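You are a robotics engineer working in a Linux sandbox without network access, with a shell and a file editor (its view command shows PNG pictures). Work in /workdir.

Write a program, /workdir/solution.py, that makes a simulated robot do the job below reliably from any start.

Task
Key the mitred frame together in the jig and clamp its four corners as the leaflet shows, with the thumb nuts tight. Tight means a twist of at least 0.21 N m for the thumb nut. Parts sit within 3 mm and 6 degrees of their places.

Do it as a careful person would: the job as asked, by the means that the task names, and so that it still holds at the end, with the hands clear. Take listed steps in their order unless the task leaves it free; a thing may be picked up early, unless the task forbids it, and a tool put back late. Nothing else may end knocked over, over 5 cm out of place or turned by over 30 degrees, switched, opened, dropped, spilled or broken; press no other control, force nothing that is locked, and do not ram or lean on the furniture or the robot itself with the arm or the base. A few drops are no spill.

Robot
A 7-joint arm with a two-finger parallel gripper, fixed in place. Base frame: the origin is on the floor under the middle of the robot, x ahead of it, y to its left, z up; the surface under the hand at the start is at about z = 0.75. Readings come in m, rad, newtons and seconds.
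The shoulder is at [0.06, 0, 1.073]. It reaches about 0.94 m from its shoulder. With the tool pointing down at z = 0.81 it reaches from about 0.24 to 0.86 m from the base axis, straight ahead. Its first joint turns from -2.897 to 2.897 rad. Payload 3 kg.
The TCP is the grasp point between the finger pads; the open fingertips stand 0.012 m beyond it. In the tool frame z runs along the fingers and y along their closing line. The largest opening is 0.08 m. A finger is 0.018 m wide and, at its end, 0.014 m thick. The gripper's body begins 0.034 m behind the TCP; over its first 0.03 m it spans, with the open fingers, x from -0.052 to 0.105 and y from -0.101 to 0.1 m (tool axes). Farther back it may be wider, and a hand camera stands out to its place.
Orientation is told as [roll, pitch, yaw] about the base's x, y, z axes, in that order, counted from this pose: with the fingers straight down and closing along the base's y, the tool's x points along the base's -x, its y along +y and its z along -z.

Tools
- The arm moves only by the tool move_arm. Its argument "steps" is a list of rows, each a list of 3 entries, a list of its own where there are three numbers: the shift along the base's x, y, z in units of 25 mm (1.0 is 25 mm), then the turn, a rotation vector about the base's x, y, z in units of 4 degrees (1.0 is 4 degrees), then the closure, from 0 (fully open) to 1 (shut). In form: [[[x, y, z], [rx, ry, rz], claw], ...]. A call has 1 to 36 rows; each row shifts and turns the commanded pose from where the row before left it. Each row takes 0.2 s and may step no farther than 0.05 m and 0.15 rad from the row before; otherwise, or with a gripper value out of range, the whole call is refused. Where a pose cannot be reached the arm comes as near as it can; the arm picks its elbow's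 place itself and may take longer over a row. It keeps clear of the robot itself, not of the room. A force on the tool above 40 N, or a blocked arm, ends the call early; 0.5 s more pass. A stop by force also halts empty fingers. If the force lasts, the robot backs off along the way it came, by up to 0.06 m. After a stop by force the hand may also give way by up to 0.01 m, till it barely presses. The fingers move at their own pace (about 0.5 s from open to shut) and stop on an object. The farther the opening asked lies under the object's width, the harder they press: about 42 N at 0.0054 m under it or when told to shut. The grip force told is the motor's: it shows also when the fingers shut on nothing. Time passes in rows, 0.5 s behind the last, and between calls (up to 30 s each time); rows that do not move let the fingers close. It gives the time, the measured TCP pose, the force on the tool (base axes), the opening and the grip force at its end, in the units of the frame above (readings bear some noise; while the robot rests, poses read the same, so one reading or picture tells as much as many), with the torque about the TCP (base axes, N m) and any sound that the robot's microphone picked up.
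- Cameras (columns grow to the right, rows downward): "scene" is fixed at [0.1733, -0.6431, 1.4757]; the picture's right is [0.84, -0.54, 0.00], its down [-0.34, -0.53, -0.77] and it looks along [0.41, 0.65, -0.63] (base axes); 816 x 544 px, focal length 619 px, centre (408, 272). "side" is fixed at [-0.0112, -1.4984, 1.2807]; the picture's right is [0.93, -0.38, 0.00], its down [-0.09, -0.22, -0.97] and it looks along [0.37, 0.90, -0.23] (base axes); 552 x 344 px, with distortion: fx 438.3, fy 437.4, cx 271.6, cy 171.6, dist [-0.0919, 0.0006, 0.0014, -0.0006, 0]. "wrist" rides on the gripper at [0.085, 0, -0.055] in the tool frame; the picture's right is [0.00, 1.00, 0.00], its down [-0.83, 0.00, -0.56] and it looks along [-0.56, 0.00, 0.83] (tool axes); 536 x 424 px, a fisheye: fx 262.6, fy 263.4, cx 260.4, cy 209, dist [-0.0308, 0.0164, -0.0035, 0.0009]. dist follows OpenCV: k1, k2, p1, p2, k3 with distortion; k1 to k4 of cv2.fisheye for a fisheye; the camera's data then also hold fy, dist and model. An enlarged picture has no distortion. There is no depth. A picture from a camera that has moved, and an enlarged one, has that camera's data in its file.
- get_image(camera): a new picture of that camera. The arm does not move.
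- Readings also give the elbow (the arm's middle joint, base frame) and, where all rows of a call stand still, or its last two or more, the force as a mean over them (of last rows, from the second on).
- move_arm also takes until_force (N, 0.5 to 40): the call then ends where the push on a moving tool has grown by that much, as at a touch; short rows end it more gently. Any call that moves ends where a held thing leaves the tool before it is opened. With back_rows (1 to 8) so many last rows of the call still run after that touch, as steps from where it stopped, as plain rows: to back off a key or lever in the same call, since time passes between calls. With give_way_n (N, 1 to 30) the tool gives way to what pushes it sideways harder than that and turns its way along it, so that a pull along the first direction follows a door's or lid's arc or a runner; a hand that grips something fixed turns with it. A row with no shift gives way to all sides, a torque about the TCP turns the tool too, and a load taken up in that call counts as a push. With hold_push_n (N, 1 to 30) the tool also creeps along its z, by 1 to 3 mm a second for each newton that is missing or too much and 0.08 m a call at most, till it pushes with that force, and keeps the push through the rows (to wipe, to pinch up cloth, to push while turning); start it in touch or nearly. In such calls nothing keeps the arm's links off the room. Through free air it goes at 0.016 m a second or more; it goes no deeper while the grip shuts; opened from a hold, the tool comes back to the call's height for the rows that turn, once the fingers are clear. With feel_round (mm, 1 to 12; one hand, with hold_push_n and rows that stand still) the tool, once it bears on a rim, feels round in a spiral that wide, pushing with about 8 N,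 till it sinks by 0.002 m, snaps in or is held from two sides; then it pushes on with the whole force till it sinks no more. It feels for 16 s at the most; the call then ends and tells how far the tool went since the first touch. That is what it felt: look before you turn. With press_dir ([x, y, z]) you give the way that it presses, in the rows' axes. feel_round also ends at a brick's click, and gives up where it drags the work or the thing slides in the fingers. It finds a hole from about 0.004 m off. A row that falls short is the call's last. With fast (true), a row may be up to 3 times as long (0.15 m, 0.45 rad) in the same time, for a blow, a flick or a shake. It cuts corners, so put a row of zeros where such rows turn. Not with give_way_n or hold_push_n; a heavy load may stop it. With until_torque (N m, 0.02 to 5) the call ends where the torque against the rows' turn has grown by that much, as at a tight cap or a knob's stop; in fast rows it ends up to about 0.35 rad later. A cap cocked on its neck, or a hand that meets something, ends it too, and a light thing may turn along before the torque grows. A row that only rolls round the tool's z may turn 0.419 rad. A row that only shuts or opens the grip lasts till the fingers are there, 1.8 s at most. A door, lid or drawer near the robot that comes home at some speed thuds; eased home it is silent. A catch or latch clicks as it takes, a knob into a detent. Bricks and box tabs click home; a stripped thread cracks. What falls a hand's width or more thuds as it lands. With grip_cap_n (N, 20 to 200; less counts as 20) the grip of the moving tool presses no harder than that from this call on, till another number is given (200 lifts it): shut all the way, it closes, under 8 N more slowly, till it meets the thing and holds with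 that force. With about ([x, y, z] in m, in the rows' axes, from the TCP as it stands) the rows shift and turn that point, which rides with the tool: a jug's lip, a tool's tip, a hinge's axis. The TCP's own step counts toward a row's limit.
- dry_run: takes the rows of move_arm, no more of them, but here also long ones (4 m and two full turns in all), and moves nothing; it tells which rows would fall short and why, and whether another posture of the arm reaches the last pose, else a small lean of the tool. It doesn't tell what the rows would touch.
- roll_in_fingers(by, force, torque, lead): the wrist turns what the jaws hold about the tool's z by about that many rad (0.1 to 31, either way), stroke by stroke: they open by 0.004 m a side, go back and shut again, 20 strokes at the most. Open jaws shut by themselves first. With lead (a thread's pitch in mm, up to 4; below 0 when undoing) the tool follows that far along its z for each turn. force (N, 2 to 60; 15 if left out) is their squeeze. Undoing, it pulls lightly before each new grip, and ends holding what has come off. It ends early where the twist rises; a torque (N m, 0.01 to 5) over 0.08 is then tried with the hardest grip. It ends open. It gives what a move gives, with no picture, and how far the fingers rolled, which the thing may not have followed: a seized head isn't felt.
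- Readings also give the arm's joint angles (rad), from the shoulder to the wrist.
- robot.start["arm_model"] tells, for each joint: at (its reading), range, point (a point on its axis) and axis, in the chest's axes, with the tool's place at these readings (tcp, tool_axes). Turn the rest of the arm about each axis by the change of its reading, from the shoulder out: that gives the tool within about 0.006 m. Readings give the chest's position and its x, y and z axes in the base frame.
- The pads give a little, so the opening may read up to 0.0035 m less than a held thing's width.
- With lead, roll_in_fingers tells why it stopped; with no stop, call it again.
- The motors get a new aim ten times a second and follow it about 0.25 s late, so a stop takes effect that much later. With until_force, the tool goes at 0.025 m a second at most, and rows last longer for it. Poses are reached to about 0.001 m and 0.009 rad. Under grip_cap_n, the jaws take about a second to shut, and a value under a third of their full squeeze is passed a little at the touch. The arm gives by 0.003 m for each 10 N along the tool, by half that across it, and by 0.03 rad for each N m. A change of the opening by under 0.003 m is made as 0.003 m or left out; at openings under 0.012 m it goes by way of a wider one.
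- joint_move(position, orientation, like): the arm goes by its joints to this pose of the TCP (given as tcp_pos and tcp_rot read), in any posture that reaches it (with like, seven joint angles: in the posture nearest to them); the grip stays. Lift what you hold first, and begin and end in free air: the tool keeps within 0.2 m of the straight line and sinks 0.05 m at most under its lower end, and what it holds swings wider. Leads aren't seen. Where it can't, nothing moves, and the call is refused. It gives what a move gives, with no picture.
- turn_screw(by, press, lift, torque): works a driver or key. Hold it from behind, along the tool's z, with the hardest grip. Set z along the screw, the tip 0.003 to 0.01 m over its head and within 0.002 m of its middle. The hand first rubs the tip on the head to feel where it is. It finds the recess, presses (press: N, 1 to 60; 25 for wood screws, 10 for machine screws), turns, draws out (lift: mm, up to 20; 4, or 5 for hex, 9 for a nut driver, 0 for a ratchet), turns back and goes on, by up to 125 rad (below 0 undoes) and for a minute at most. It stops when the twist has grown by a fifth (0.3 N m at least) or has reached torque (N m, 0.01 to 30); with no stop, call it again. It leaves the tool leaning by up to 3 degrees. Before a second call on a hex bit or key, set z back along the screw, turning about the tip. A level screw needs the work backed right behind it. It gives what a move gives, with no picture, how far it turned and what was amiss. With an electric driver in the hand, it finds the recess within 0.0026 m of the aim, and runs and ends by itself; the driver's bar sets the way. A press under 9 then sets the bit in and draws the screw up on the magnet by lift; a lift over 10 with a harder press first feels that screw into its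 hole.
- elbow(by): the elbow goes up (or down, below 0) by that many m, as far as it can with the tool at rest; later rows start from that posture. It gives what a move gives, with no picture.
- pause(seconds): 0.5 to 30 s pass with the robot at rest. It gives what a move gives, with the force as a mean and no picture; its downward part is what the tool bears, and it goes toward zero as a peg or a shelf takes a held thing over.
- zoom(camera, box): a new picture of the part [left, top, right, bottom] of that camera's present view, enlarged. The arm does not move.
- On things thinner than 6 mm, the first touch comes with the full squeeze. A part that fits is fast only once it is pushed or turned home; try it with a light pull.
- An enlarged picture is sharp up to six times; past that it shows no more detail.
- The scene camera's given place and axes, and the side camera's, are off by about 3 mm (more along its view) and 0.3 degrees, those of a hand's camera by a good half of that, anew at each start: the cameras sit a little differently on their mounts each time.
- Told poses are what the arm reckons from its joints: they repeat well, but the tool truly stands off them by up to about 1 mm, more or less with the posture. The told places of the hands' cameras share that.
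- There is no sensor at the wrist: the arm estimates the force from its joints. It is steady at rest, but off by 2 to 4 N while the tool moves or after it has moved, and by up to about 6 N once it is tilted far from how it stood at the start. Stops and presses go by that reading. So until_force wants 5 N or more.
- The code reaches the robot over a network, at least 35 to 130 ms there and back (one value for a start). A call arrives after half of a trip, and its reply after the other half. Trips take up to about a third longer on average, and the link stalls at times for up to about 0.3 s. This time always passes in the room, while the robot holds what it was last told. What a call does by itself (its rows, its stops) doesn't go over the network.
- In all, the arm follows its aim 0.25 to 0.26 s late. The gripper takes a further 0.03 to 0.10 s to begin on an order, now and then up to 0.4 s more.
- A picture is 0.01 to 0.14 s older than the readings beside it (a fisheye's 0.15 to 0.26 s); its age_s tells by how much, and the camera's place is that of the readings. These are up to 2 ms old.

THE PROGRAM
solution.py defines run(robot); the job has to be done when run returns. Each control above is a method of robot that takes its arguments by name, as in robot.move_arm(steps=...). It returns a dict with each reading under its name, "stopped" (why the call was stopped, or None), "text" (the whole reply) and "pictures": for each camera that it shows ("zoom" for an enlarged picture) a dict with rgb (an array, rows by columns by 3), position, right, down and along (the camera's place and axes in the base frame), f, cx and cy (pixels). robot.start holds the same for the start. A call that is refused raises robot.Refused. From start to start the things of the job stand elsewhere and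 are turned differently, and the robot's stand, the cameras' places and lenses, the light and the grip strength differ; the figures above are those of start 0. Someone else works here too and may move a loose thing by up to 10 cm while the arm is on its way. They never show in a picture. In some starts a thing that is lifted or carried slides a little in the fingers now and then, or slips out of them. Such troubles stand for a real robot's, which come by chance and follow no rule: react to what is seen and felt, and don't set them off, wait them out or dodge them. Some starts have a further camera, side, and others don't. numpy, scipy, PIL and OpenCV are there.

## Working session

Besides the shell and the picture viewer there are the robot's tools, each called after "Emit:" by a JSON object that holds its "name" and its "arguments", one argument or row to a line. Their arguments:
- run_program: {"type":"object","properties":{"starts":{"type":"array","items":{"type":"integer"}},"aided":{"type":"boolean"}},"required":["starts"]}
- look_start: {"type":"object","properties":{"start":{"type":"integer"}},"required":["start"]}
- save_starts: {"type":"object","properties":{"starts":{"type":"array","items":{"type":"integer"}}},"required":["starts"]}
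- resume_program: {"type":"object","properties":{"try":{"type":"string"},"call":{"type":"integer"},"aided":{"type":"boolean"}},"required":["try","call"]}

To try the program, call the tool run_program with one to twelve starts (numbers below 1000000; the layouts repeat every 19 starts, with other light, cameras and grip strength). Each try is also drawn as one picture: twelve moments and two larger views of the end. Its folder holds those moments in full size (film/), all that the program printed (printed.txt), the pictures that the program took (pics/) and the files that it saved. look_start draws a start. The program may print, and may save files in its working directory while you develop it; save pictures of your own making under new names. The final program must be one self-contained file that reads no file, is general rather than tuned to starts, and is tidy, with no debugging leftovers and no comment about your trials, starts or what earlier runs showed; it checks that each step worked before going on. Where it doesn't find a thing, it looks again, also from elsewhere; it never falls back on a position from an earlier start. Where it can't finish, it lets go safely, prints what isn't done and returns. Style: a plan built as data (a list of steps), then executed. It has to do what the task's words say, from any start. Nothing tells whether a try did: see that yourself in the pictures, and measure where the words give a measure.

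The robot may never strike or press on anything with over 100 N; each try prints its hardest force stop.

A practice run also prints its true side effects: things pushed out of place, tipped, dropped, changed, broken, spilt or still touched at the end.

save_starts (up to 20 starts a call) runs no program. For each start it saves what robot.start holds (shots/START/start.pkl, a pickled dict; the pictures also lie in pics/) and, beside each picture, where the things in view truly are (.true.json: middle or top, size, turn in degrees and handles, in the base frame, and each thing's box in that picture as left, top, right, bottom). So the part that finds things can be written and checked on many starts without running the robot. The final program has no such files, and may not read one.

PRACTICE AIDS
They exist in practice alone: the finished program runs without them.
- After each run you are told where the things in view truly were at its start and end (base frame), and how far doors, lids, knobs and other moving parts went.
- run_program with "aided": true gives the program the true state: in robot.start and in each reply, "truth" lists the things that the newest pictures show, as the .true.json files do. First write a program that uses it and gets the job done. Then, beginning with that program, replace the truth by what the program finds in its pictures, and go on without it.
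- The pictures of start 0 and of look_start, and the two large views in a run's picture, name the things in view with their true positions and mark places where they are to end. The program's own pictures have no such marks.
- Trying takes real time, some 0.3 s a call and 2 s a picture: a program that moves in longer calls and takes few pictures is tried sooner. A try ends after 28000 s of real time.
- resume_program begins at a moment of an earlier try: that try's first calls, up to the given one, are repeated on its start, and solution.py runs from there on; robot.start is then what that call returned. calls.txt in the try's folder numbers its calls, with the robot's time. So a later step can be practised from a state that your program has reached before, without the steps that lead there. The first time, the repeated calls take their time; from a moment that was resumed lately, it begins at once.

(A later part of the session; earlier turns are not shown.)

Emit:
{"name": "run_program", "arguments": {
  "starts": [257,258,259,260,261,262,263,264,265]
}}

```text
start 257: the program ran to its end; ended at 1350 s after 828 calls; force stops 0; side effects: none; picture: runs/065_start257/film.png
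truly, at the start (base frame, m): long mitred moulding middle [0.664, 0.278, 0.759], turned -175.0 degrees; short mitred moulding middle [0.678, 0.422, 0.759], turned 7.0 degrees; long mitred moulding middle [0.665, 0.343, 0.759], turned 0.0 degrees; short mitred moulding middle [0.767, 0.488, 0.759], turned -1.0 degrees; butterfly key middle [0.837, -0.161, 0.764], turned -121.0 degrees; corner hold-down middle [0.581, -0.207, 0.765], turned 131.0 degrees; butterfly key middle [0.466, 0.043, 0.764], turned 68.0 degrees; corner hold-down middle [0.401, -0.201, 0.765], turned -169.0 degrees; butterfly key middle [0.824, -0.27, 0.764], turned -56.0 degrees; corner hold-down middle [0.811, -0.404, 0.765], turned 152.0 degrees; butterfly key middle [0.738, -0.219, 0.764], turned -31.0 degrees; corner hold-down middle [0.651, -0.373, 0.765], turned -141.0 degrees; thumb nut middle [0.446, -0.401, 0.759], turned -35.0 degrees; thumb nut middle [0.409, -0.052, 0.759], turned 147.0 degrees; thumb nut middle [0.655, -0.227, 0.759], turned 84.0 degrees; thumb nut middle [0.682, -0.297, 0.759], turned -113.0 degrees
truly, at the end (base frame, m): long mitred moulding middle [0.737, 0.05, 0.777], turned 90.0 degrees; short mitred moulding middle [0.665, 0.152, 0.777], turned -180.0 degrees; long mitred moulding middle [0.593, 0.05, 0.777], turned -90.0 degrees; short mitred moulding middle [0.665, -0.052, 0.777], turned 0.0 degrees; butterfly key middle [0.593, 0.152, 0.782], turned 45.0 degrees; corner hold-down middle [0.765, -0.079, 0.783], turned 135.0 degrees; butterfly key middle [0.737, -0.052, 0.782], turned 45.0 degrees; corner hold-down middle [0.566, 0.178, 0.783], turned -44.0 degrees; butterfly key middle [0.594, -0.052, 0.782], turned -45.0 degrees; corner hold-down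 middle [0.566, -0.079, 0.783], turned 45.0 degrees; butterfly key middle [0.737, 0.152, 0.782], turned -44.0 degrees; corner hold-down middle [0.764, 0.179, 0.783], turned -135.0 degrees; thumb nut middle [0.559, -0.086, 0.807], turned -102.0 degrees; thumb nut middle [0.559, 0.186, 0.807], turned -14.0 degrees; thumb nut middle [0.771, 0.186, 0.807], turned -141.0 degrees; thumb nut middle [0.771, -0.086, 0.807], turned 17.0 degrees
screw on the near right thumb nut: the thumb nut slipped out of the fingers
Done.

start 258: the program ran to its end; ended at 1220 s after 749 calls; force stops 0; side effects: none; picture: runs/065_start258/film.png
truly, at the start (base frame, m): long mitred moulding middle [0.588, 0.277, 0.759], turned -177.0 degrees; short mitred moulding middle [0.735, 0.419, 0.759], turned 168.0 degrees; long mitred moulding middle [0.665, 0.343, 0.759], turned 0.0 degrees; short mitred moulding middle [0.495, 0.491, 0.759], turned 79.0 degrees; butterfly key middle [0.407, -0.349, 0.764], turned 114.0 degrees; corner hold-down middle [0.565, -0.194, 0.765], turned -29.0 degrees; butterfly key middle [0.447, -0.354, 0.764], turned -105.0 degrees; corner hold-down middle [0.812, -0.44, 0.765], turned -77.0 degrees; butterfly key middle [0.635, -0.246, 0.764], turned -11.0 degrees; corner hold-down middle [0.699, -0.227, 0.765], turned -51.0 degrees; butterfly key middle [0.61, -0.355, 0.764], turned -60.0 degrees; corner hold-down middle [0.327, -0.147, 0.765], turned -46.0 degrees; thumb nut middle [0.689, -0.322, 0.759], turned -7.0 degrees; thumb nut middle [0.746, -0.342, 0.759], turned 179.0 degrees; thumb nut middle [0.467, -0.155, 0.759], turned -140.0 degrees; thumb nut middle [0.804, -0.191, 0.759], turned 48.0 degrees
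truly, at the end (base frame, m): long mitred moulding middle [0.593, 0.05, 0.777], turned -90.0 degrees; short mitred moulding middle [0.665, -0.052, 0.777], turned 0.0 degrees; long mitred moulding middle [0.737, 0.05, 0.777], turned 90.0 degrees; short mitred moulding middle [0.665, 0.152, 0.777], turned -180.0 degrees; butterfly key middle [0.593, -0.052, 0.782], turned 135.0 degrees; corner hold-down middle [0.765, -0.079, 0.783], turned 135.0 degrees; butterfly key middle [0.594, 0.152, 0.782], turned 45.0 degrees; corner hold-down middle [0.566, -0.078, 0.783], turned 45.0 degrees; butterfly key middle [0.737, 0.152, 0.782], turned 135.0 degrees; corner hold-down middle [0.764, 0.179, 0.783], turned -136.0 degrees; butterfly key middle [0.737, -0.052, 0.782], turned 44.0 degrees; corner hold-down middle [0.567, 0.179, 0.783], turned -45.0 degrees; thumb nut middle [0.771, -0.086, 0.807], turned 133.0 degrees; thumb nut middle [0.559, 0.186, 0.807], turned -16.0 degrees; thumb nut middle [0.559, -0.086, 0.807], turned 11.0 degrees; thumb nut middle [0.771, 0.186, 0.807], turned 156.0 degrees
fit the far long moulding: the long moulding is not where it was
Done.

start 259: the program ran to its end; ended at 1623 s after 987 calls; force stops 0; side effects: none; picture: runs/065_start259/film.png
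truly, at the start (base frame, m): long mitred moulding middle [0.609, 0.381, 0.759], turned -179.0 degrees; short mitred moulding middle [0.579, 0.529, 0.759], turned -14.0 degrees; long mitred moulding middle [0.609, 0.453, 0.759], turned 0.0 degrees; short mitred moulding middle [0.628, 0.665, 0.759], turned -130.0 degrees; butterfly key middle [0.779, -0.058, 0.764], turned -139.0 degrees; corner hold-down middle [0.517, -0.091, 0.765], turned 158.0 degrees; butterfly key middle [0.872, -0.225, 0.764], turned 24.0 degrees; corner hold-down middle [0.543, -0.228, 0.765], turned -160.0 degrees; butterfly key middle [0.475, -0.231, 0.764], turned -155.0 degrees; corner hold-down middle [0.661, -0.292, 0.765], turned -41.0 degrees; butterfly key middle [0.842, 0.046, 0.764], turned 178.0 degrees; corner hold-down middle [0.51, -0.331, 0.765], turned -123.0 degrees; thumb nut middle [0.384, -0.19, 0.759], turned 108.0 degrees; thumb nut middle [0.686, -0.116, 0.759], turned -61.0 degrees; thumb nut middle [0.738, -0.203, 0.759], turned -83.0 degrees; thumb nut middle [0.597, -0.127, 0.759], turned -59.0 degrees
truly, at the end (base frame, m): long mitred moulding middle [0.593, 0.151, 0.777], turned -90.0 degrees; short mitred moulding middle [0.665, 0.252, 0.777], turned 180.0 degrees; long mitred moulding middle [0.737, 0.15, 0.777], turned 90.0 degrees; short mitred moulding middle [0.665, 0.048, 0.777], turned 0.0 degrees; butterfly key middle [0.738, 0.251, 0.782], turned -44.0 degrees; corner hold-down middle [0.566, 0.021, 0.783], turned 45.0 degrees; butterfly key middle [0.592, 0.049, 0.782], turned -44.0 degrees; corner hold-down middle [0.566, 0.28, 0.783], turned -45.0 degrees; butterfly key middle [0.737, 0.048, 0.782], turned -135.0 degrees; corner hold-down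 middle [0.765, 0.279, 0.783], turned -135.0 degrees; butterfly key middle [0.593, 0.252, 0.782], turned 45.0 degrees; corner hold-down middle [0.764, 0.02, 0.783], turned 134.0 degrees; thumb nut middle [0.559, 0.286, 0.807], turned -65.0 degrees; thumb nut middle [0.559, 0.014, 0.807], turned 146.0 degrees; thumb nut middle [0.771, 0.286, 0.807], turned 106.0 degrees; thumb nut middle [0.771, 0.014, 0.807], turned 86.0 degrees
fit the near long moulding: the long moulding is not where it was
fit the near long moulding: the long moulding slipped out of the fingers
fit the near left hold-down: the hold-down slipped out of the fingers
screw on the far right thumb nut: the thumb nut slipped out of the fingers
screw on the near right thumb nut: the thumb nut slipped out of the fingers
Done.

start 260: the program ran to its end; ended at 1199 s after 743 calls; force stops 0; side effects: none; picture: runs/065_start260/film.png
truly, at the start (base frame, m): long mitred moulding middle [0.637, 0.279, 0.759], turned 179.0 degrees; short mitred moulding middle [0.665, 0.41, 0.759], turned 0.0 degrees; long mitred moulding middle [0.676, 0.347, 0.759], turned 5.0 degrees; short mitred moulding middle [0.591, 0.547, 0.759], turned -92.0 degrees; butterfly key middle [0.619, -0.332, 0.764], turned -147.0 degrees; corner hold-down middle [0.606, -0.228, 0.765], turned 144.0 degrees; butterfly key middle [0.467, -0.107, 0.764], turned 69.0 degrees; corner hold-down middle [0.755, -0.279, 0.765], turned -1.0 degrees; butterfly key middle [0.618, -0.461, 0.764], turned 22.0 degrees; corner hold-down middle [0.707, -0.188, 0.765], turned -129.0 degrees; butterfly key middle [0.874, -0.37, 0.764], turned -41.0 degrees; corner hold-down middle [0.902, -0.287, 0.765], turned -136.0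 degrees; thumb nut middle [0.748, -0.384, 0.759], turned -7.0 degrees; thumb nut middle [0.69, -0.483, 0.759], turned -179.0 degrees; thumb nut middle [0.419, -0.28, 0.759], turned 174.0 degrees; thumb nut middle [0.519, -0.283, 0.759], turned 6.0 degrees
truly, at the end (base frame, m): long mitred moulding middle [0.737, 0.05, 0.777], turned 90.0 degrees; short mitred moulding middle [0.666, -0.052, 0.777], turned 0.0 degrees; long mitred moulding middle [0.593, 0.05, 0.777], turned -90.0 degrees; short mitred moulding middle [0.665, 0.152, 0.777], turned 180.0 degrees; butterfly key middle [0.738, -0.052, 0.782], turned -135.0 degrees; corner hold-down middle [0.566, 0.179, 0.783], turned -45.0 degrees; butterfly key middle [0.593, 0.153, 0.782], turned -135.0 degrees; corner hold-down middle [0.765, -0.079, 0.783], turned 135.0 degrees; butterfly key middle [0.737, 0.152, 0.782], turned 135.0 degrees; corner hold-down middle [0.764, 0.18, 0.783], turned -135.0 degrees; butterfly key middle [0.594, -0.051, 0.782], turned -45.0 degrees; corner hold-down middle [0.566, -0.079, 0.783], turned 45.0 degrees; thumb nut middle [0.559, 0.186, 0.807], turned 161.0 degrees; thumb nut middle [0.559, -0.086, 0.807], turned -48.0 degrees; thumb nut middle [0.771, -0.086, 0.807], turned -55.0 degrees; thumb nut middle [0.771, 0.186, 0.807], turned 156.0 degrees
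Done.

start 261: the program ran to its end; ended at 1198 s after 751 calls; force stops 0; side effects: none; picture: runs/065_start261/film.png
truly, at the start (base frame, m): long mitred moulding middle [0.648, 0.22, 0.759], turned -176.0 degrees; short mitred moulding middle [0.628, 0.382, 0.759], turned -3.0 degrees; long mitred moulding middle [0.685, 0.297, 0.759], turned -6.0 degrees; short mitred moulding middle [0.567, 0.519, 0.759], turned -66.0 degrees; butterfly key middle [0.626, -0.217, 0.764], turned -122.0 degrees; corner hold-down middle [0.521, -0.256, 0.765], turned 172.0 degrees; butterfly key middle [0.703, -0.205, 0.764], turned 156.0 degrees; corner hold-down middle [0.791, -0.322, 0.765], turned 122.0 degrees; butterfly key middle [0.533, -0.36, 0.764], turned 151.0 degrees; corner hold-down middle [0.53, -0.423, 0.765], turned -23.0 degrees; butterfly key middle [0.732, -0.358, 0.764], turned 98.0 degrees; corner hold-down middle [0.856, -0.399, 0.765], turned 7.0 degrees; thumb nut middle [0.458, -0.087, 0.759], turned 92.0 degrees; thumb nut middle [0.326, -0.129, 0.759], turned -30.0 degrees; thumb nut middle [0.76, -0.233, 0.759], turned 106.0 degrees; thumb nut middle [0.603, -0.529, 0.759], turned -100.0 degrees
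truly, at the end (base frame, m): long mitred moulding middle [0.737, 0.0, 0.777], turned 90.0 degrees; short mitred moulding middle [0.664, -0.103, 0.777], turned 0.0 degrees; long mitred moulding middle [0.593, -0.001, 0.777], turned -90.0 degrees; short mitred moulding middle [0.665, 0.101, 0.777], turned -180.0 degrees; butterfly key middle [0.593, 0.102, 0.782], turned 45.0 degrees; corner hold-down middle [0.764, 0.128, 0.783], turned -135.0 degrees; butterfly key middle [0.737, -0.102, 0.782], turned -135.0 degrees; corner hold-down middle [0.566, 0.129, 0.783], turned -45.0 degrees; butterfly key middle [0.592, -0.103, 0.782], turned 136.0 degrees; corner hold-down middle [0.764, -0.129, 0.783], turned 135.0 degrees; butterfly key middle [0.737, 0.101, 0.782], turned 135.0 degrees; corner hold-down middle [0.566, -0.13, 0.783], turned 45.0 degrees; thumb nut middle [0.559, 0.136, 0.807], turned -138.0 degrees; thumb nut middle [0.559, -0.136, 0.807], turned -167.0 degrees; thumb nut middle [0.771, 0.136, 0.807], turned -152.0 degrees; thumb nut middle [0.771, -0.136, 0.807], turned 7.0 degrees
Done.

start 262: the program ran to its end; ended at 1373 s after 855 calls; force stops 0; side effects: none; picture: runs/065_start262/film.png
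truly, at the start (base frame, m): long mitred moulding middle [0.711, 0.265, 0.759], turned 178.0 degrees; short mitred moulding middle [0.649, 0.58, 0.759], turned -154.0 degrees; long mitred moulding middle [0.574, 0.331, 0.759], turned 3.0 degrees; short mitred moulding middle [0.516, 0.437, 0.759], turned 175.0 degrees; butterfly key middle [0.839, 0.133, 0.764], turned 153.0 degrees; corner hold-down middle [0.558, -0.22, 0.765], turned -83.0 degrees; butterfly key middle [0.574, -0.329, 0.764], turned 160.0 degrees; corner hold-down middle [0.75, -0.417, 0.765], turned 76.0 degrees; butterfly key middle [0.572, -0.284, 0.764], turned -70.0 degrees; corner hold-down middle [0.658, -0.223, 0.765], turned 45.0 degrees; butterfly key middle [0.419, -0.065, 0.764], turned 31.0 degrees; corner hold-down middle [0.455, -0.131, 0.765], turned -131.0 degrees; thumb nut middle [0.435, 0.051, 0.759], turned -20.0 degrees; thumb nut middle [0.821, -0.23, 0.759], turned -35.0 degrees; thumb nut middle [0.903, -0.266, 0.759], turned -106.0 degrees; thumb nut middle [0.776, -0.316, 0.759], turned 125.0 degrees
truly, at the end (base frame, m): long mitred moulding middle [0.593, 0.05, 0.777], turned -90.0 degrees; short mitred moulding middle [0.665, -0.052, 0.777], turned 0.0 degrees; long mitred moulding middle [0.737, 0.05, 0.777], turned 90.0 degrees; short mitred moulding middle [0.665, 0.152, 0.777], turned 180.0 degrees; butterfly key middle [0.593, -0.052, 0.782], turned -44.0 degrees; corner hold-down middle [0.764, 0.178, 0.783], turned -136.0 degrees; butterfly key middle [0.737, -0.052, 0.782], turned -135.0 degrees; corner hold-down middle [0.566, -0.079, 0.783], turned 45.0 degrees; butterfly key middle [0.592, 0.151, 0.782], turned -135.0 degrees; corner hold-down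 middle [0.764, -0.078, 0.783], turned 135.0 degrees; butterfly key middle [0.737, 0.152, 0.782], turned 135.0 degrees; corner hold-down middle [0.566, 0.178, 0.783], turned -45.0 degrees; thumb nut middle [0.771, 0.186, 0.807], turned 136.0 degrees; thumb nut middle [0.559, 0.186, 0.807], turned 99.0 degrees; thumb nut middle [0.559, -0.086, 0.807], turned -51.0 degrees; thumb nut middle [0.771, -0.086, 0.807], turned -109.0 degrees
fit the near right hold-down: the hold-down slipped out of the fingers
fit the near right hold-down: the hold-down slipped out of the fingers
fit the near right hold-down: the hold-down slipped out of the fingers
Done.

start 263: the program ran to its end; ended at 1206 s after 720 calls; force stops 0; side effects: none; picture: runs/065_start263/film.png
truly, at the start (base frame, m): long mitred moulding middle [0.622, 0.367, 0.759], turned -177.0 degrees; short mitred moulding middle [0.664, 0.528, 0.759], turned 16.0 degrees; long mitred moulding middle [0.693, 0.437, 0.759], turned 0.0 degrees; short mitred moulding middle [0.558, 0.646, 0.759], turned 155.0 degrees; butterfly key middle [0.849, 0.067, 0.764], turned -83.0 degrees; corner hold-down middle [0.687, -0.349, 0.765], turned -52.0 degrees; butterfly key middle [0.565, -0.077, 0.764], turned 79.0 degrees; corner hold-down middle [0.715, -0.122, 0.765], turned 127.0 degrees; butterfly key middle [0.713, -0.282, 0.764], turned -76.0 degrees; corner hold-down middle [0.414, -0.199, 0.765], turned 44.0 degrees; butterfly key middle [0.486, -0.093, 0.764], turned -56.0 degrees; corner hold-down middle [0.829, -0.148, 0.765], turned 28.0 degrees; thumb nut middle [0.54, -0.216, 0.759], turned 177.0 degrees; thumb nut middle [0.315, 0.059, 0.759], turned 135.0 degrees; thumb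 nut middle [0.459, -0.037, 0.759], turned -98.0 degrees; thumb nut middle [0.787, -0.063, 0.759], turned -37.0 degrees
truly, at the end (base frame, m): long mitred moulding middle [0.593, 0.15, 0.777], turned -90.0 degrees; short mitred moulding middle [0.665, 0.252, 0.777], turned 180.0 degrees; long mitred moulding middle [0.737, 0.15, 0.777], turned 90.0 degrees; short mitred moulding middle [0.664, 0.048, 0.777], turned 0.0 degrees; butterfly key middle [0.593, 0.047, 0.782], turned -44.0 degrees; corner hold-down middle [0.566, 0.279, 0.783], turned -45.0 degrees; butterfly key middle [0.737, 0.048, 0.782], turned 45.0 degrees; corner hold-down middle [0.765, 0.279, 0.783], turned -135.0 degrees; butterfly key middle [0.737, 0.251, 0.782], turned -44.0 degrees; corner hold-down middle [0.565, 0.021, 0.783], turned 45.0 degrees; butterfly key middle [0.592, 0.252, 0.782], turned -135.0 degrees; corner hold-down middle [0.765, 0.02, 0.783], turned 135.0 degrees; thumb nut middle [0.559, 0.286, 0.807], turned 0.0 degrees; thumb nut middle [0.559, 0.014, 0.807], turned -90.0 degrees; thumb nut middle [0.771, 0.014, 0.807], turned 30.0 degrees; thumb nut middle [0.771, 0.286, 0.807], turned 51.0 degrees
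Done.

start 264: the program ran to its end; ended at 1285 s after 810 calls; force stops 0; side effects: none; picture: runs/065_start264/film.png
truly, at the start (base frame, m): long mitred moulding middle [0.602, 0.373, 0.759], turned 177.0 degrees; short mitred moulding middle [0.763, 0.531, 0.759], turned 16.0 degrees; long mitred moulding middle [0.662, 0.437, 0.759], turned 0.0 degrees; short mitred moulding middle [0.515, 0.535, 0.759], turned -29.0 degrees; butterfly key middle [0.731, -0.22, 0.764], turned -44.0 degrees; corner hold-down middle [0.472, -0.1, 0.765], turned -5.0 degrees; butterfly key middle [0.946, -0.12, 0.764], turned 90.0 degrees; corner hold-down middle [0.531, -0.288, 0.765], turned 82.0 degrees; butterfly key middle [0.61, -0.079, 0.764], turned -49.0 degrees; corner hold-down middle [0.722, -0.124, 0.765], turned -112.0 degrees; butterfly key middle [0.836, -0.135, 0.764], turned -170.0 degrees; corner hold-down middle [0.634, -0.18, 0.765], turned 79.0 degrees; thumb nut middle [0.352, -0.161, 0.759], turned -113.0 degrees; thumb nut middle [0.468, 0.08, 0.759], turned 92.0 degrees; thumb nut middle [0.444, -0.276, 0.759], turned 88.0 degrees; thumb nut middle [0.765, -0.052, 0.759], turned -6.0 degrees
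truly, at the end (base frame, m): long mitred moulding middle [0.737, 0.15, 0.777], turned 90.0 degrees; short mitred moulding middle [0.665, 0.048, 0.777], turned 0.0 degrees; long mitred moulding middle [0.593, 0.149, 0.777], turned -90.0 degrees; short mitred moulding middle [0.665, 0.252, 0.777], turned -180.0 degrees; butterfly key middle [0.737, 0.048, 0.782], turned 45.0 degrees; corner hold-down middle [0.566, 0.021, 0.783], turned 45.0 degrees; butterfly key middle [0.593, 0.047, 0.782], turned 136.0 degrees; corner hold-down middle [0.566, 0.279, 0.783], turned -45.0 degrees; butterfly key middle [0.737, 0.252, 0.782], turned -45.0 degrees; corner hold-down middle [0.764, 0.279, 0.783], turned -135.0 degrees; butterfly key middle [0.593, 0.252, 0.782], turned 46.0 degrees; corner hold-down middle [0.765, 0.021, 0.783], turned 135.0 degrees; thumb nut middle [0.771, 0.286, 0.807], turned 45.0 degrees; thumb nut middle [0.771, 0.014, 0.807], turned -94.0 degrees; thumb nut middle [0.559, 0.286, 0.807], turned -66.0 degrees; thumb nut middle [0.559, 0.014, 0.807], turned 144.0 degrees
screw on the near right thumb nut: the thumb nut cannot be gripped as it lies
Done.

start 265: the program ran to its end; ended at 1314 s after 785 calls; force stops 0; side effects: none; picture: runs/065_start265/film.png
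truly, at the start (base frame, m): long mitred moulding middle [0.706, 0.37, 0.759], turned 174.0 degrees; short mitred moulding middle [0.683, 0.523, 0.759], turned -4.0 degrees; long mitred moulding middle [0.676, 0.444, 0.759], turned 3.0 degrees; short mitred moulding middle [0.583, 0.673, 0.759], turned -70.0 degrees; butterfly key middle [0.443, -0.089, 0.764], turned 21.0 degrees; corner hold-down middle [0.424, 0.074, 0.765], turned 3.0 degrees; butterfly key middle [0.842, 0.044, 0.764], turned -60.0 degrees; corner hold-down middle [0.74, -0.265, 0.765], turned 74.0 degrees; butterfly key middle [0.667, -0.043, 0.764], turned 161.0 degrees; corner hold-down middle [0.93, -0.182, 0.765], turned 148.0 degrees; butterfly key middle [0.527, -0.06, 0.764], turned -145.0 degrees; corner hold-down middle [0.715, -0.141, 0.765], turned 113.0 degrees; thumb nut middle [0.647, -0.181, 0.759], turned -74.0 degrees; thumb nut middle [0.831, -0.062, 0.759], turned -8.0 degrees; thumb nut middle [0.796, -0.19, 0.759], turned 91.0 degrees; thumb nut middle [0.467, -0.159, 0.759], turned -92.0 degrees
truly, at the end (base frame, m): long mitred moulding middle [0.737, 0.15, 0.777], turned 90.0 degrees; short mitred moulding middle [0.666, 0.252, 0.777], turned -180.0 degrees; long mitred moulding middle [0.593, 0.15, 0.777], turned -90.0 degrees; short mitred moulding middle [0.665, 0.048, 0.777], turned 0.0 degrees; butterfly key middle [0.737, 0.048, 0.782], turned 44.0 degrees; corner hold-down middle [0.566, 0.28, 0.783], turned -45.0 degrees; butterfly key middle [0.593, 0.252, 0.782], turned -135.0 degrees; corner hold-down middle [0.764, 0.02, 0.783], turned 135.0 degrees; butterfly key middle [0.592, 0.048, 0.782], turned 135.0 degrees; corner hold-down middle [0.565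, 0.021, 0.783], turned 45.0 degrees; butterfly key middle [0.738, 0.252, 0.782], turned -45.0 degrees; corner hold-down middle [0.765, 0.279, 0.783], turned -135.0 degrees; thumb nut middle [0.771, 0.014, 0.807], turned 90.0 degrees; thumb nut middle [0.559, 0.014, 0.807], turned -28.0 degrees; thumb nut middle [0.771, 0.286, 0.807], turned -68.0 degrees; thumb nut middle [0.559, 0.286, 0.807], turned 60.0 degrees
screw on the far right thumb nut: the thumb nut slipped out of the fingers
Done.
```

```bash
cd /workdir; cmp solution.py /tmp/final_065.py && echo same; wc -l solution.py
```

```text
same
1988 solution.py
```

Emit:
{"name": "run_program", "arguments": {
  "starts": [266,267,268,269,270,271,272,273,274,275]
}}

```text
start 266: the program ran to its end; ended at 1171 s after 728 calls; force stops 0; side effects: none; picture: runs/066_start266/film.png
truly, at the start (base frame, m): long mitred moulding middle [0.689, 0.378, 0.759], turned -178.0 degrees; short mitred moulding middle [0.673, 0.509, 0.759], turned -1.0 degrees; long mitred moulding middle [0.53, 0.446, 0.759], turned 0.0 degrees; short mitred moulding middle [0.542, 0.643, 0.759], turned -60.0 degrees; butterfly key middle [0.785, -0.172, 0.764], turned -18.0 degrees; corner hold-down middle [0.466, 0.051, 0.765], turned 53.0 degrees; butterfly key middle [0.694, -0.059, 0.764], turned -19.0 degrees; corner hold-down middle [0.632, -0.181, 0.765], turned -99.0 degrees; butterfly key middle [0.617, -0.291, 0.764], turned 16.0 degrees; corner hold-down middle [0.825, -0.299, 0.765], turned 36.0 degrees; butterfly key middle [0.566, -0.36, 0.764], turned -126.0 degrees; corner hold-down middle [0.365, -0.149, 0.765], turned 28.0 degrees; thumb nut middle [0.689, -0.278, 0.759], turned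 9.0 degrees; thumb nut middle [0.714, -0.143, 0.759], turned 171.0 degrees; thumb nut middle [0.545, -0.077, 0.759], turned 111.0 degrees; thumb nut middle [0.476, -0.19, 0.759], turned 15.0 degrees
truly, at the end (base frame, m): long mitred moulding middle [0.737, 0.15, 0.777], turned 90.0 degrees; short mitred moulding middle [0.665, 0.252, 0.777], turned -180.0 degrees; long mitred moulding middle [0.593, 0.15, 0.777], turned -90.0 degrees; short mitred moulding middle [0.665, 0.048, 0.777], turned 0.0 degrees; butterfly key middle [0.737, 0.252, 0.782], turned -44.0 degrees; corner hold-down middle [0.566, 0.278, 0.783], turned -45.0 degrees; butterfly key middle [0.737, 0.048, 0.782], turned 45.0 degrees; corner hold-down middle [0.764, 0.279, 0.783], turned -135.0 degrees; butterfly key middle [0.593, 0.252, 0.782], turned -134.0 degrees; corner hold-down middle [0.567, 0.021, 0.783], turned 45.0 degrees; butterfly key middle [0.593, 0.048, 0.782], turned -45.0 degrees; corner hold-down middle [0.765, 0.021, 0.783], turned 135.0 degrees; thumb nut middle [0.771, 0.014, 0.807], turned 140.0 degrees; thumb nut middle [0.771, 0.286, 0.807], turned -20.0 degrees; thumb nut middle [0.559, 0.286, 0.807], turned -133.0 degrees; thumb nut middle [0.559, 0.014, 0.807], turned 142.0 degrees
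Done.

start 267: the program ran to its end; ended at 1186 s after 758 calls; force stops 0; side effects: none; picture: runs/066_start267/film.png
truly, at the start (base frame, m): long mitred moulding middle [0.712, 0.22, 0.759], turned -2.0 degrees; short mitred moulding middle [0.656, 0.408, 0.759], turned 1.0 degrees; long mitred moulding middle [0.702, 0.279, 0.759], turned 1.0 degrees; short mitred moulding middle [0.684, 0.524, 0.759], turned -2.0 degrees; butterfly key middle [0.62, -0.351, 0.764], turned 71.0 degrees; corner hold-down middle [0.781, -0.235, 0.765], turned -118.0 degrees; butterfly key middle [0.807, -0.364, 0.764], turned 13.0 degrees; corner hold-down middle [0.551, -0.381, 0.765], turned 15.0 degrees; butterfly key middle [0.473, -0.133, 0.764], turned -162.0 degrees; corner hold-down middle [0.676, -0.457, 0.765], turned -131.0 degrees; butterfly key middle [0.657, -0.22, 0.764], turned 177.0 degrees; corner hold-down middle [0.357, -0.109, 0.765], turned -168.0 degrees; thumb nut middle [0.591, -0.247, 0.759], turned -154.0 degrees; thumb nut middle [0.494, -0.226, 0.759], turned -16.0 degrees; thumb nut middle [0.671, -0.267, 0.759], turned -132.0 degrees; thumb nut middle [0.747, -0.384, 0.759], turned -173.0 degrees
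truly, at the end (base frame, m): long mitred moulding middle [0.737, 0.0, 0.777], turned 90.0 degrees; short mitred moulding middle [0.665, 0.102, 0.777], turned 180.0 degrees; long mitred moulding middle [0.593, 0.0, 0.777], turned -90.0 degrees; short mitred moulding middle [0.665, -0.102, 0.777], turned 0.0 degrees; butterfly key middle [0.737, -0.102, 0.782], turned 45.0 degrees; corner hold-down middle [0.764, 0.129, 0.783], turned -135.0 degrees; butterfly key middle [0.592, -0.102, 0.782], turned 135.0 degrees; corner hold-down middle [0.566, 0.128, 0.783], turned -45.0 degrees; butterfly key middle [0.593, 0.102, 0.782], turned 45.0 degrees; corner hold-down middle [0.764, -0.128, 0.783], turned 135.0 degrees; butterfly key middle [0.737, 0.101, 0.782], turned -45.0 degrees; corner hold-down middle [0.566, -0.129, 0.783], turned 45.0 degrees; thumb nut middle [0.559, 0.136, 0.807], turned -82.0 degrees; thumb nut middle [0.771, -0.136, 0.807], turned 57.0 degrees; thumb nut middle [0.771, 0.136, 0.807], turned 34.0 degrees; thumb nut middle [0.559, -0.136, 0.807], turned -52.0 degrees
Done.

start 268: the program ran to its end; ended at 1311 s after 795 calls; force stops 0; side effects: none; picture: runs/066_start268/film.png
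truly, at the start (base frame, m): long mitred moulding middle [0.7, 0.322, 0.759], turned 174.0 degrees; short mitred moulding middle [0.679, 0.472, 0.759], turned 1.0 degrees; long mitred moulding middle [0.646, 0.389, 0.759], turned 0.0 degrees; short mitred moulding middle [0.489, 0.547, 0.759], turned 43.0 degrees; butterfly key middle [0.839, 0.175, 0.764], turned 146.0 degrees; corner hold-down middle [0.616, -0.434, 0.765], turned -113.0 degrees; butterfly key middle [0.616, -0.334, 0.764], turned 65.0 degrees; corner hold-down middle [0.457, 0.054, 0.765], turned -118.0 degrees; butterfly key middle [0.847, -0.014, 0.764], turned 33.0 degrees; corner hold-down middle [0.47, -0.172, 0.765], turned 142.0 degrees; butterfly key middle [0.504, -0.293, 0.764], turned 2.0 degrees; corner hold-down middle [0.9, -0.197, 0.765], turned -91.0 degrees; thumb nut middle [0.763, -0.168, 0.759], turned -151.0 degrees; thumb nut middle [0.716, -0.248, 0.759], turned 83.0 degrees; thumb nut middle [0.888, -0.28, 0.759], turned -76.0 degrees; thumb nut middle [0.391, -0.255, 0.759], turned 24.0 degrees
truly, at the end (base frame, m): long mitred moulding middle [0.737, 0.1, 0.777], turned 90.0 degrees; short mitred moulding middle [0.665, 0.202, 0.777], turned 180.0 degrees; long mitred moulding middle [0.593, 0.1, 0.777], turned -90.0 degrees; short mitred moulding middle [0.665, -0.002, 0.777], turned 0.0 degrees; butterfly key middle [0.593, -0.002, 0.782], turned 135.0 degrees; corner hold-down middle [0.566, 0.23, 0.783], turned -45.0 degrees; butterfly key middle [0.737, 0.202, 0.782], turned 135.0 degrees; corner hold-down middle [0.764, 0.229, 0.783], turned -135.0 degrees; butterfly key middle [0.593, 0.202, 0.782], turned -135.0 degrees; corner hold-down middle [0.764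, -0.03, 0.783], turned 135.0 degrees; butterfly key middle [0.736, -0.002, 0.782], turned 46.0 degrees; corner hold-down middle [0.566, -0.03, 0.783], turned 45.0 degrees; thumb nut middle [0.771, -0.036, 0.807], turned -39.0 degrees; thumb nut middle [0.771, 0.236, 0.807], turned -138.0 degrees; thumb nut middle [0.559, -0.036, 0.807], turned 21.0 degrees; thumb nut middle [0.559, 0.236, 0.807], turned 170.0 degrees
fit the far left hold-down: the hold-down is not where it was
Done.

start 269: the program ran to its end; ended at 1274 s after 771 calls; force stops 0; side effects: none; picture: runs/066_start269/film.png
truly, at the start (base frame, m): long mitred moulding middle [0.625, 0.273, 0.759], turned -175.0 degrees; short mitred moulding middle [0.727, 0.431, 0.759], turned -6.0 degrees; long mitred moulding middle [0.638, 0.341, 0.759], turned 0.0 degrees; short mitred moulding middle [0.569, 0.563, 0.759], turned 66.0 degrees; butterfly key middle [0.714, -0.229, 0.764], turned 1.0 degrees; corner hold-down middle [0.553, -0.18, 0.765], turned 65.0 degrees; butterfly key middle [0.829, -0.221, 0.764], turned 136.0 degrees; corner hold-down middle [0.557, -0.392, 0.765], turned 44.0 degrees; butterfly key middle [0.75, -0.381, 0.764], turned 11.0 degrees; corner hold-down middle [0.43, -0.218, 0.765], turned 103.0 degrees; butterfly key middle [0.702, -0.306, 0.764], turned -124.0 degrees; corner hold-down middle [0.846, -0.411, 0.765], turned -72.0 degrees; thumb nut middle [0.532, -0.272, 0.759], turned 58.0 degrees; thumb nut middle [0.656, -0.365, 0.759], turned -91.0 degrees; thumb nut middle [0.705, -0.18, 0.759], turned 10.0 degrees; thumb nut middle [0.888, -0.277, 0.759], turned 115.0 degrees
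truly, at the end (base frame, m): long mitred moulding middle [0.737, 0.05, 0.777], turned 90.0 degrees; short mitred moulding middle [0.665, -0.052, 0.777], turned 0.0 degrees; long mitred moulding middle [0.593, 0.05, 0.777], turned -90.0 degrees; short mitred moulding middle [0.665, 0.152, 0.777], turned -180.0 degrees; butterfly key middle [0.737, -0.051, 0.782], turned 46.0 degrees; corner hold-down middle [0.764, -0.08, 0.783], turned 135.0 degrees; butterfly key middle [0.593, -0.052, 0.782], turned 136.0 degrees; corner hold-down middle [0.566, 0.179, 0.783], turned -45.0 degrees; butterfly key middle [0.593, 0.152, 0.782], turned -134.0 degrees; corner hold-down middle [0.765, 0.179, 0.783], turned -135.0 degrees; butterfly key middle [0.737, 0.152, 0.782], turned -45.0 degrees; corner hold-down middle [0.566, -0.078, 0.783], turned 45.0 degrees; thumb nut middle [0.771, -0.086, 0.807], turned -167.0 degrees; thumb nut middle [0.771, 0.186, 0.807], turned 35.0 degrees; thumb nut middle [0.559, 0.186, 0.807], turned 164.0 degrees; thumb nut middle [0.559, -0.086, 0.807], turned -170.0 degrees
fit the far left hold-down: the hold-down slipped out of the fingers
Done.

start 270: the program ran to its end; ended at 1168 s after 741 calls; force stops 0; side effects: none; picture: runs/066_start270/film.png
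truly, at the start (base frame, m): long mitred moulding middle [0.537, 0.259, 0.759], turned 180.0 degrees; short mitred moulding middle [0.665, 0.41, 0.759], turned 0.0 degrees; long mitred moulding middle [0.603, 0.345, 0.759], turned 5.0 degrees; short mitred moulding middle [0.61, 0.549, 0.759], turned 67.0 degrees; butterfly key middle [0.652, -0.307, 0.764], turned -126.0 degrees; corner hold-down middle [0.763, -0.44, 0.765], turned -24.0 degrees; butterfly key middle [0.626, -0.379, 0.764], turned -13.0 degrees; corner hold-down middle [0.556, -0.235, 0.765], turned -134.0 degrees; butterfly key middle [0.87, -0.234, 0.764], turned 7.0 degrees; corner hold-down middle [0.433, 0.031, 0.765], turned 87.0 degrees; butterfly key middle [0.785, -0.248, 0.764], turned 164.0 degrees; corner hold-down middle [0.329, -0.212, 0.765], turned 38.0 degrees; thumb nut middle [0.466, -0.145, 0.759], turned -37.0 degrees; thumb nut middle [0.685, -0.19, 0.759], turned 86.0 degrees; thumb nut middle [0.563, -0.319, 0.759], turned 175.0 degrees; thumb nut middle [0.447, -0.248, 0.759], turned -173.0 degrees
truly, at the end (base frame, m): long mitred moulding middle [0.593, 0.05, 0.777], turned -90.0 degrees; short mitred moulding middle [0.665, -0.052, 0.777], turned 0.0 degrees; long mitred moulding middle [0.737, 0.05, 0.777], turned 90.0 degrees; short mitred moulding middle [0.665, 0.152, 0.777], turned -180.0 degrees; butterfly key middle [0.737, -0.051, 0.782], turned -134.0 degrees; corner hold-down middle [0.566, -0.079, 0.783], turned 45.0 degrees; butterfly key middle [0.593, 0.152, 0.782], turned -135.0 degrees; corner hold-down middle [0.765, 0.179, 0.783], turned -135.0 degrees; butterfly key middle [0.593, -0.052, 0.782], turned 135.0 degrees; corner hold-down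 middle [0.765, -0.079, 0.783], turned 135.0 degrees; butterfly key middle [0.737, 0.152, 0.782], turned 135.0 degrees; corner hold-down middle [0.566, 0.179, 0.783], turned -45.0 degrees; thumb nut middle [0.559, 0.186, 0.807], turned 105.0 degrees; thumb nut middle [0.771, 0.186, 0.807], turned -143.0 degrees; thumb nut middle [0.771, -0.086, 0.807], turned -56.0 degrees; thumb nut middle [0.559, -0.086, 0.807], turned -46.0 degrees
Done.

start 271: the program ran to its end; ended at 1365 s after 809 calls; force stops 0; side effects: none; picture: runs/066_start271/film.png
truly, at the start (base frame, m): long mitred moulding middle [0.582, 0.221, 0.759], turned -2.0 degrees; short mitred moulding middle [0.698, 0.399, 0.759], turned -6.0 degrees; long mitred moulding middle [0.636, 0.285, 0.759], turned 2.0 degrees; short mitred moulding middle [0.699, 0.535, 0.759], turned 148.0 degrees; butterfly key middle [0.74, -0.223, 0.764], turned -146.0 degrees; corner hold-down middle [0.454, -0.339, 0.765], turned -164.0 degrees; butterfly key middle [0.697, -0.407, 0.764], turned 122.0 degrees; corner hold-down middle [0.48, -0.241, 0.765], turned -2.0 degrees; butterfly key middle [0.587, -0.232, 0.764], turned 132.0 degrees; corner hold-down middle [0.679, -0.353, 0.765], turned -1.0 degrees; butterfly key middle [0.524, -0.293, 0.764], turned 9.0 degrees; corner hold-down middle [0.865, -0.285, 0.765], turned -68.0 degrees; thumb nut middle [0.637, -0.24, 0.759], turned -63.0 degrees; thumb nut middle [0.465, -0.021, 0.759], turned 132.0 degrees; thumb nut middle [0.751, -0.398, 0.759], turned -137.0 degrees; thumb nut middle [0.629, -0.408, 0.759], turned 175.0 degrees
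truly, at the end (base frame, m): long mitred moulding middle [0.593, 0.0, 0.777], turned -90.0 degrees; short mitred moulding middle [0.665, 0.102, 0.777], turned 180.0 degrees; long mitred moulding middle [0.737, 0.0, 0.777], turned 90.0 degrees; short mitred moulding middle [0.665, -0.102, 0.777], turned 0.0 degrees; butterfly key middle [0.592, 0.102, 0.782], turned -135.0 degrees; corner hold-down middle [0.763, 0.129, 0.783], turned -135.0 degrees; butterfly key middle [0.593, -0.102, 0.782], turned 135.0 degrees; corner hold-down middle [0.566, 0.128, 0.783], turned -45.0 degrees; butterfly key middle [0.737, 0.101, 0.782], turned 135.0 degrees; corner hold-down middle [0.764, -0.129, 0.783], turned 135.0 degrees; butterfly key middle [0.737, -0.102, 0.782], turned 45.0 degrees; corner hold-down middle [0.566, -0.129, 0.783], turned 45.0 degrees; thumb nut middle [0.559, 0.136, 0.807], turned 97.0 degrees; thumb nut middle [0.771, 0.136, 0.807], turned -82.0 degrees; thumb nut middle [0.559, -0.136, 0.807], turned 14.0 degrees; thumb nut middle [0.771, -0.136, 0.807], turned -47.0 degrees
fit the far long moulding: the long moulding is not where it was
fit the far left butterfly key: the butterfly key slipped out of the fingers
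Done.

start 272: the program ran to its end; ended at 1295 s after 805 calls; force stops 0; side effects: none; picture: runs/066_start272/film.png
truly, at the start (base frame, m): long mitred moulding middle [0.719, 0.279, 0.759], turned -179.0 degrees; short mitred moulding middle [0.628, 0.572, 0.759], turned -3.0 degrees; long mitred moulding middle [0.578, 0.368, 0.759], turned -14.0 degrees; short mitred moulding middle [0.755, 0.493, 0.759], turned -2.0 degrees; butterfly key middle [0.662, -0.298, 0.764], turned 176.0 degrees; corner hold-down middle [0.592, -0.302, 0.765], turned -32.0 degrees; butterfly key middle [0.774, -0.162, 0.764], turned 18.0 degrees; corner hold-down middle [0.653, -0.407, 0.765], turned -121.0 degrees; butterfly key middle [0.665, -0.173, 0.764], turned -106.0 degrees; corner hold-down middle [0.73, -0.328, 0.765], turned -94.0 degrees; butterfly key middle [0.706, -0.175, 0.764], turned -17.0 degrees; corner hold-down middle [0.553, -0.201, 0.765], turned -163.0 degrees; thumb nut middle [0.403, -0.215, 0.759], turned -141.0 degrees; thumb nut middle [0.765, -0.43, 0.759], turned 50.0 degrees; thumb nut middle [0.43, -0.05, 0.759], turned -74.0 degrees; thumb nut middle [0.496, -0.294, 0.759], turned -153.0 degrees
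truly, at the end (base frame, m): long mitred moulding middle [0.737, 0.05, 0.777], turned 90.0 degrees; short mitred moulding middle [0.665, 0.152, 0.777], turned -180.0 degrees; long mitred moulding middle [0.593, 0.05, 0.777], turned -90.0 degrees; short mitred moulding middle [0.665, -0.052, 0.777], turned 0.0 degrees; butterfly key middle [0.593, -0.052, 0.782], turned -45.0 degrees; corner hold-down middle [0.566, 0.18, 0.783], turned -45.0 degrees; butterfly key middle [0.737, 0.152, 0.782], turned 136.0 degrees; corner hold-down middle [0.764, -0.079, 0.783], turned 135.0 degrees; butterfly key middle [0.737, -0.051, 0.782], turned -135.0 degrees; corner hold-down middle [0.765, 0.179, 0.783], turned -135.0 degrees; butterfly key middle [0.593, 0.151, 0.782], turned -134.0 degrees; corner hold-down middle [0.566, -0.079, 0.783], turned 45.0 degrees; thumb nut middle [0.771, -0.086, 0.807], turned 1.0 degrees; thumb nut middle [0.559, -0.086, 0.807], turned 128.0 degrees; thumb nut middle [0.771, 0.186, 0.807], turned 93.0 degrees; thumb nut middle [0.559, 0.186, 0.807], turned -20.0 degrees
fit the near long moulding: the long moulding is not where it was
Done.

start 273: the program ran to its end; ended at 1329 s after 783 calls; force stops 0; side effects: none; picture: runs/066_start273/film.png
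truly, at the start (base frame, m): long mitred moulding middle [0.727, 0.28, 0.759], turned 177.0 degrees; short mitred moulding middle [0.723, 0.418, 0.759], turned -2.0 degrees; long mitred moulding middle [0.741, 0.352, 0.759], turned -3.0 degrees; short mitred moulding middle [0.715, 0.565, 0.759], turned -98.0 degrees; butterfly key middle [0.617, -0.383, 0.764], turned 121.0 degrees; corner hold-down middle [0.382, -0.213, 0.765], turned -152.0 degrees; butterfly key middle [0.689, -0.288, 0.764], turned 170.0 degrees; corner hold-down middle [0.456, -0.317, 0.765], turned 147.0 degrees; butterfly key middle [0.715, -0.241, 0.764], turned 83.0 degrees; corner hold-down middle [0.631, -0.215, 0.765], turned -154.0 degrees; butterfly key middle [0.757, -0.349, 0.764], turned -164.0 degrees; corner hold-down middle [0.788, -0.243, 0.765], turned -15.0 degrees; thumb nut middle [0.497, -0.112, 0.759], turned 67.0 degrees; thumb nut middle [0.875, -0.174, 0.759], turned -25.0 degrees; thumb nut middle [0.84, -0.363, 0.759], turned -18.0 degrees; thumb nut middle [0.529, -0.178, 0.759], turned 100.0 degrees
truly, at the end (base frame, m): long mitred moulding middle [0.643, 0.05, 0.777], turned -90.0 degrees; short mitred moulding middle [0.715, 0.152, 0.777], turned 180.0 degrees; long mitred moulding middle [0.787, 0.05, 0.777], turned 90.0 degrees; short mitred moulding middle [0.715, -0.052, 0.777], turned 0.0 degrees; butterfly key middle [0.643, -0.052, 0.782], turned 135.0 degrees; corner hold-down middle [0.616, -0.079, 0.783], turned 45.0 degrees; butterfly key middle [0.788, 0.151, 0.782], turned -45.0 degrees; corner hold-down middle [0.616, 0.18, 0.783], turned -46.0 degrees; butterfly key middle [0.787, -0.052, 0.782], turned 45.0 degrees; corner hold-down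 middle [0.815, 0.179, 0.783], turned -135.0 degrees; butterfly key middle [0.644, 0.152, 0.782], turned 45.0 degrees; corner hold-down middle [0.815, -0.079, 0.783], turned 135.0 degrees; thumb nut middle [0.821, 0.186, 0.807], turned -142.0 degrees; thumb nut middle [0.609, 0.186, 0.807], turned 163.0 degrees; thumb nut middle [0.609, -0.086, 0.807], turned 76.0 degrees; thumb nut middle [0.821, -0.086, 0.807], turned -165.0 degrees
Done.

start 274: the program ran to its end; ended at 1288 s after 756 calls; force stops 0; side effects: none; picture: runs/066_start274/film.png
truly, at the start (base frame, m): long mitred moulding middle [0.645, 0.273, 0.759], turned -177.0 degrees; short mitred moulding middle [0.756, 0.405, 0.759], turned 0.0 degrees; long mitred moulding middle [0.707, 0.344, 0.759], turned -1.0 degrees; short mitred moulding middle [0.489, 0.452, 0.759], turned -147.0 degrees; butterfly key middle [0.712, -0.396, 0.764], turned 0.0 degrees; corner hold-down middle [0.508, -0.22, 0.765], turned 95.0 degrees; butterfly key middle [0.879, -0.293, 0.764], turned -71.0 degrees; corner hold-down middle [0.432, -0.074, 0.765], turned 140.0 degrees; butterfly key middle [0.91, -0.248, 0.764], turned -74.0 degrees; corner hold-down middle [0.403, -0.207, 0.765], turned 75.0 degrees; butterfly key middle [0.573, -0.194, 0.764], turned 170.0 degrees; corner hold-down middle [0.665, -0.305, 0.765], turned -20.0 degrees; thumb nut middle [0.579, -0.429, 0.759], turned 154.0 degrees; thumb nut middle [0.757, -0.265, 0.759], turned 154.0 degrees; thumb nut middle [0.709, -0.2, 0.759], turned 137.0 degrees; thumb nut middle [0.762, -0.367, 0.759], turned -119.0 degrees
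truly, at the end (base frame, m): long mitred moulding middle [0.737, 0.051, 0.777], turned 90.0 degrees; short mitred moulding middle [0.664, -0.052, 0.777], turned 0.0 degrees; long mitred moulding middle [0.593, 0.05, 0.777], turned -90.0 degrees; short mitred moulding middle [0.665, 0.152, 0.777], turned 180.0 degrees; butterfly key middle [0.736, -0.052, 0.782], turned 45.0 degrees; corner hold-down middle [0.566, 0.179, 0.783], turned -45.0 degrees; butterfly key middle [0.593, 0.152, 0.782], turned -134.0 degrees; corner hold-down middle [0.765, 0.179, 0.783], turned -135.0 degrees; butterfly key middle [0.592, -0.053, 0.782], turned -45.0 degrees; corner hold-down middle [0.565, -0.079, 0.783], turned 45.0 degrees; butterfly key middle [0.737, 0.152, 0.782], turned -44.0 degrees; corner hold-down middle [0.764, -0.079, 0.783], turned 135.0 degrees; thumb nut middle [0.559, 0.186, 0.807], turned -32.0 degrees; thumb nut middle [0.771, 0.186, 0.807], turned -23.0 degrees; thumb nut middle [0.771, -0.086, 0.807], turned -104.0 degrees; thumb nut middle [0.559, -0.086, 0.807], turned 13.0 degrees
screw on the near left thumb nut: the thumb nut is not where it was
Done.

start 275: the program ran to its end; ended at 1327 s after 804 calls; force stops 1, the hardest at 40 N; side effects: none; picture: runs/066_start275/film.png
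truly, at the start (base frame, m): long mitred moulding middle [0.58, 0.224, 0.759], turned -162.0 degrees; short mitred moulding middle [0.63, 0.541, 0.759], turned 149.0 degrees; long mitred moulding middle [0.511, 0.351, 0.759], turned -174.0 degrees; short mitred moulding middle [0.78, 0.354, 0.759], turned 154.0 degrees; butterfly key middle [0.829, -0.181, 0.764], turned 162.0 degrees; corner hold-down middle [0.606, -0.489, 0.765], turned -159.0 degrees; butterfly key middle [0.438, -0.209, 0.764], turned 73.0 degrees; corner hold-down middle [0.777, -0.469, 0.765], turned -4.0 degrees; butterfly key middle [0.805, -0.261, 0.764], turned 173.0 degrees; corner hold-down middle [0.415, -0.308, 0.765], turned 84.0 degrees; butterfly key middle [0.828, -0.222, 0.764], turned -1.0 degrees; corner hold-down middle [0.825, -0.382, 0.765], turned 127.0 degrees; thumb nut middle [0.544, -0.249, 0.759], turned -104.0 degrees; thumb nut middle [0.375, -0.101, 0.759], turned -140.0 degrees; thumb nut middle [0.603, -0.235, 0.759], turned 146.0 degrees; thumb nut middle [0.689, -0.359, 0.759], turned -3.0 degrees
truly, at the end (base frame, m): long mitred moulding middle [0.593, 0.001, 0.777], turned -90.0 degrees; short mitred moulding middle [0.665, 0.102, 0.777], turned 180.0 degrees; long mitred moulding middle [0.737, 0.0, 0.777], turned 90.0 degrees; short mitred moulding middle [0.665, -0.102, 0.777], turned 0.0 degrees; butterfly key middle [0.593, 0.103, 0.782], turned 46.0 degrees; corner hold-down middle [0.765, 0.129, 0.783], turned -135.0 degrees; butterfly key middle [0.737, 0.102, 0.782], turned 135.0 degrees; corner hold-down middle [0.566, -0.129, 0.783], turned 45.0 degrees; butterfly key middle [0.737, -0.102, 0.782], turned -135.0 degrees; corner hold-down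 middle [0.764, -0.13, 0.783], turned 135.0 degrees; butterfly key middle [0.593, -0.102, 0.782], turned 135.0 degrees; corner hold-down middle [0.566, 0.129, 0.783], turned -45.0 degrees; thumb nut middle [0.559, -0.136, 0.807], turned -55.0 degrees; thumb nut middle [0.771, -0.136, 0.807], turned 9.0 degrees; thumb nut middle [0.559, 0.136, 0.807], turned -145.0 degrees; thumb nut middle [0.771, 0.136, 0.807], turned 150.0 degrees
fit the near long moulding: the long moulding is not where it was
Done.
```

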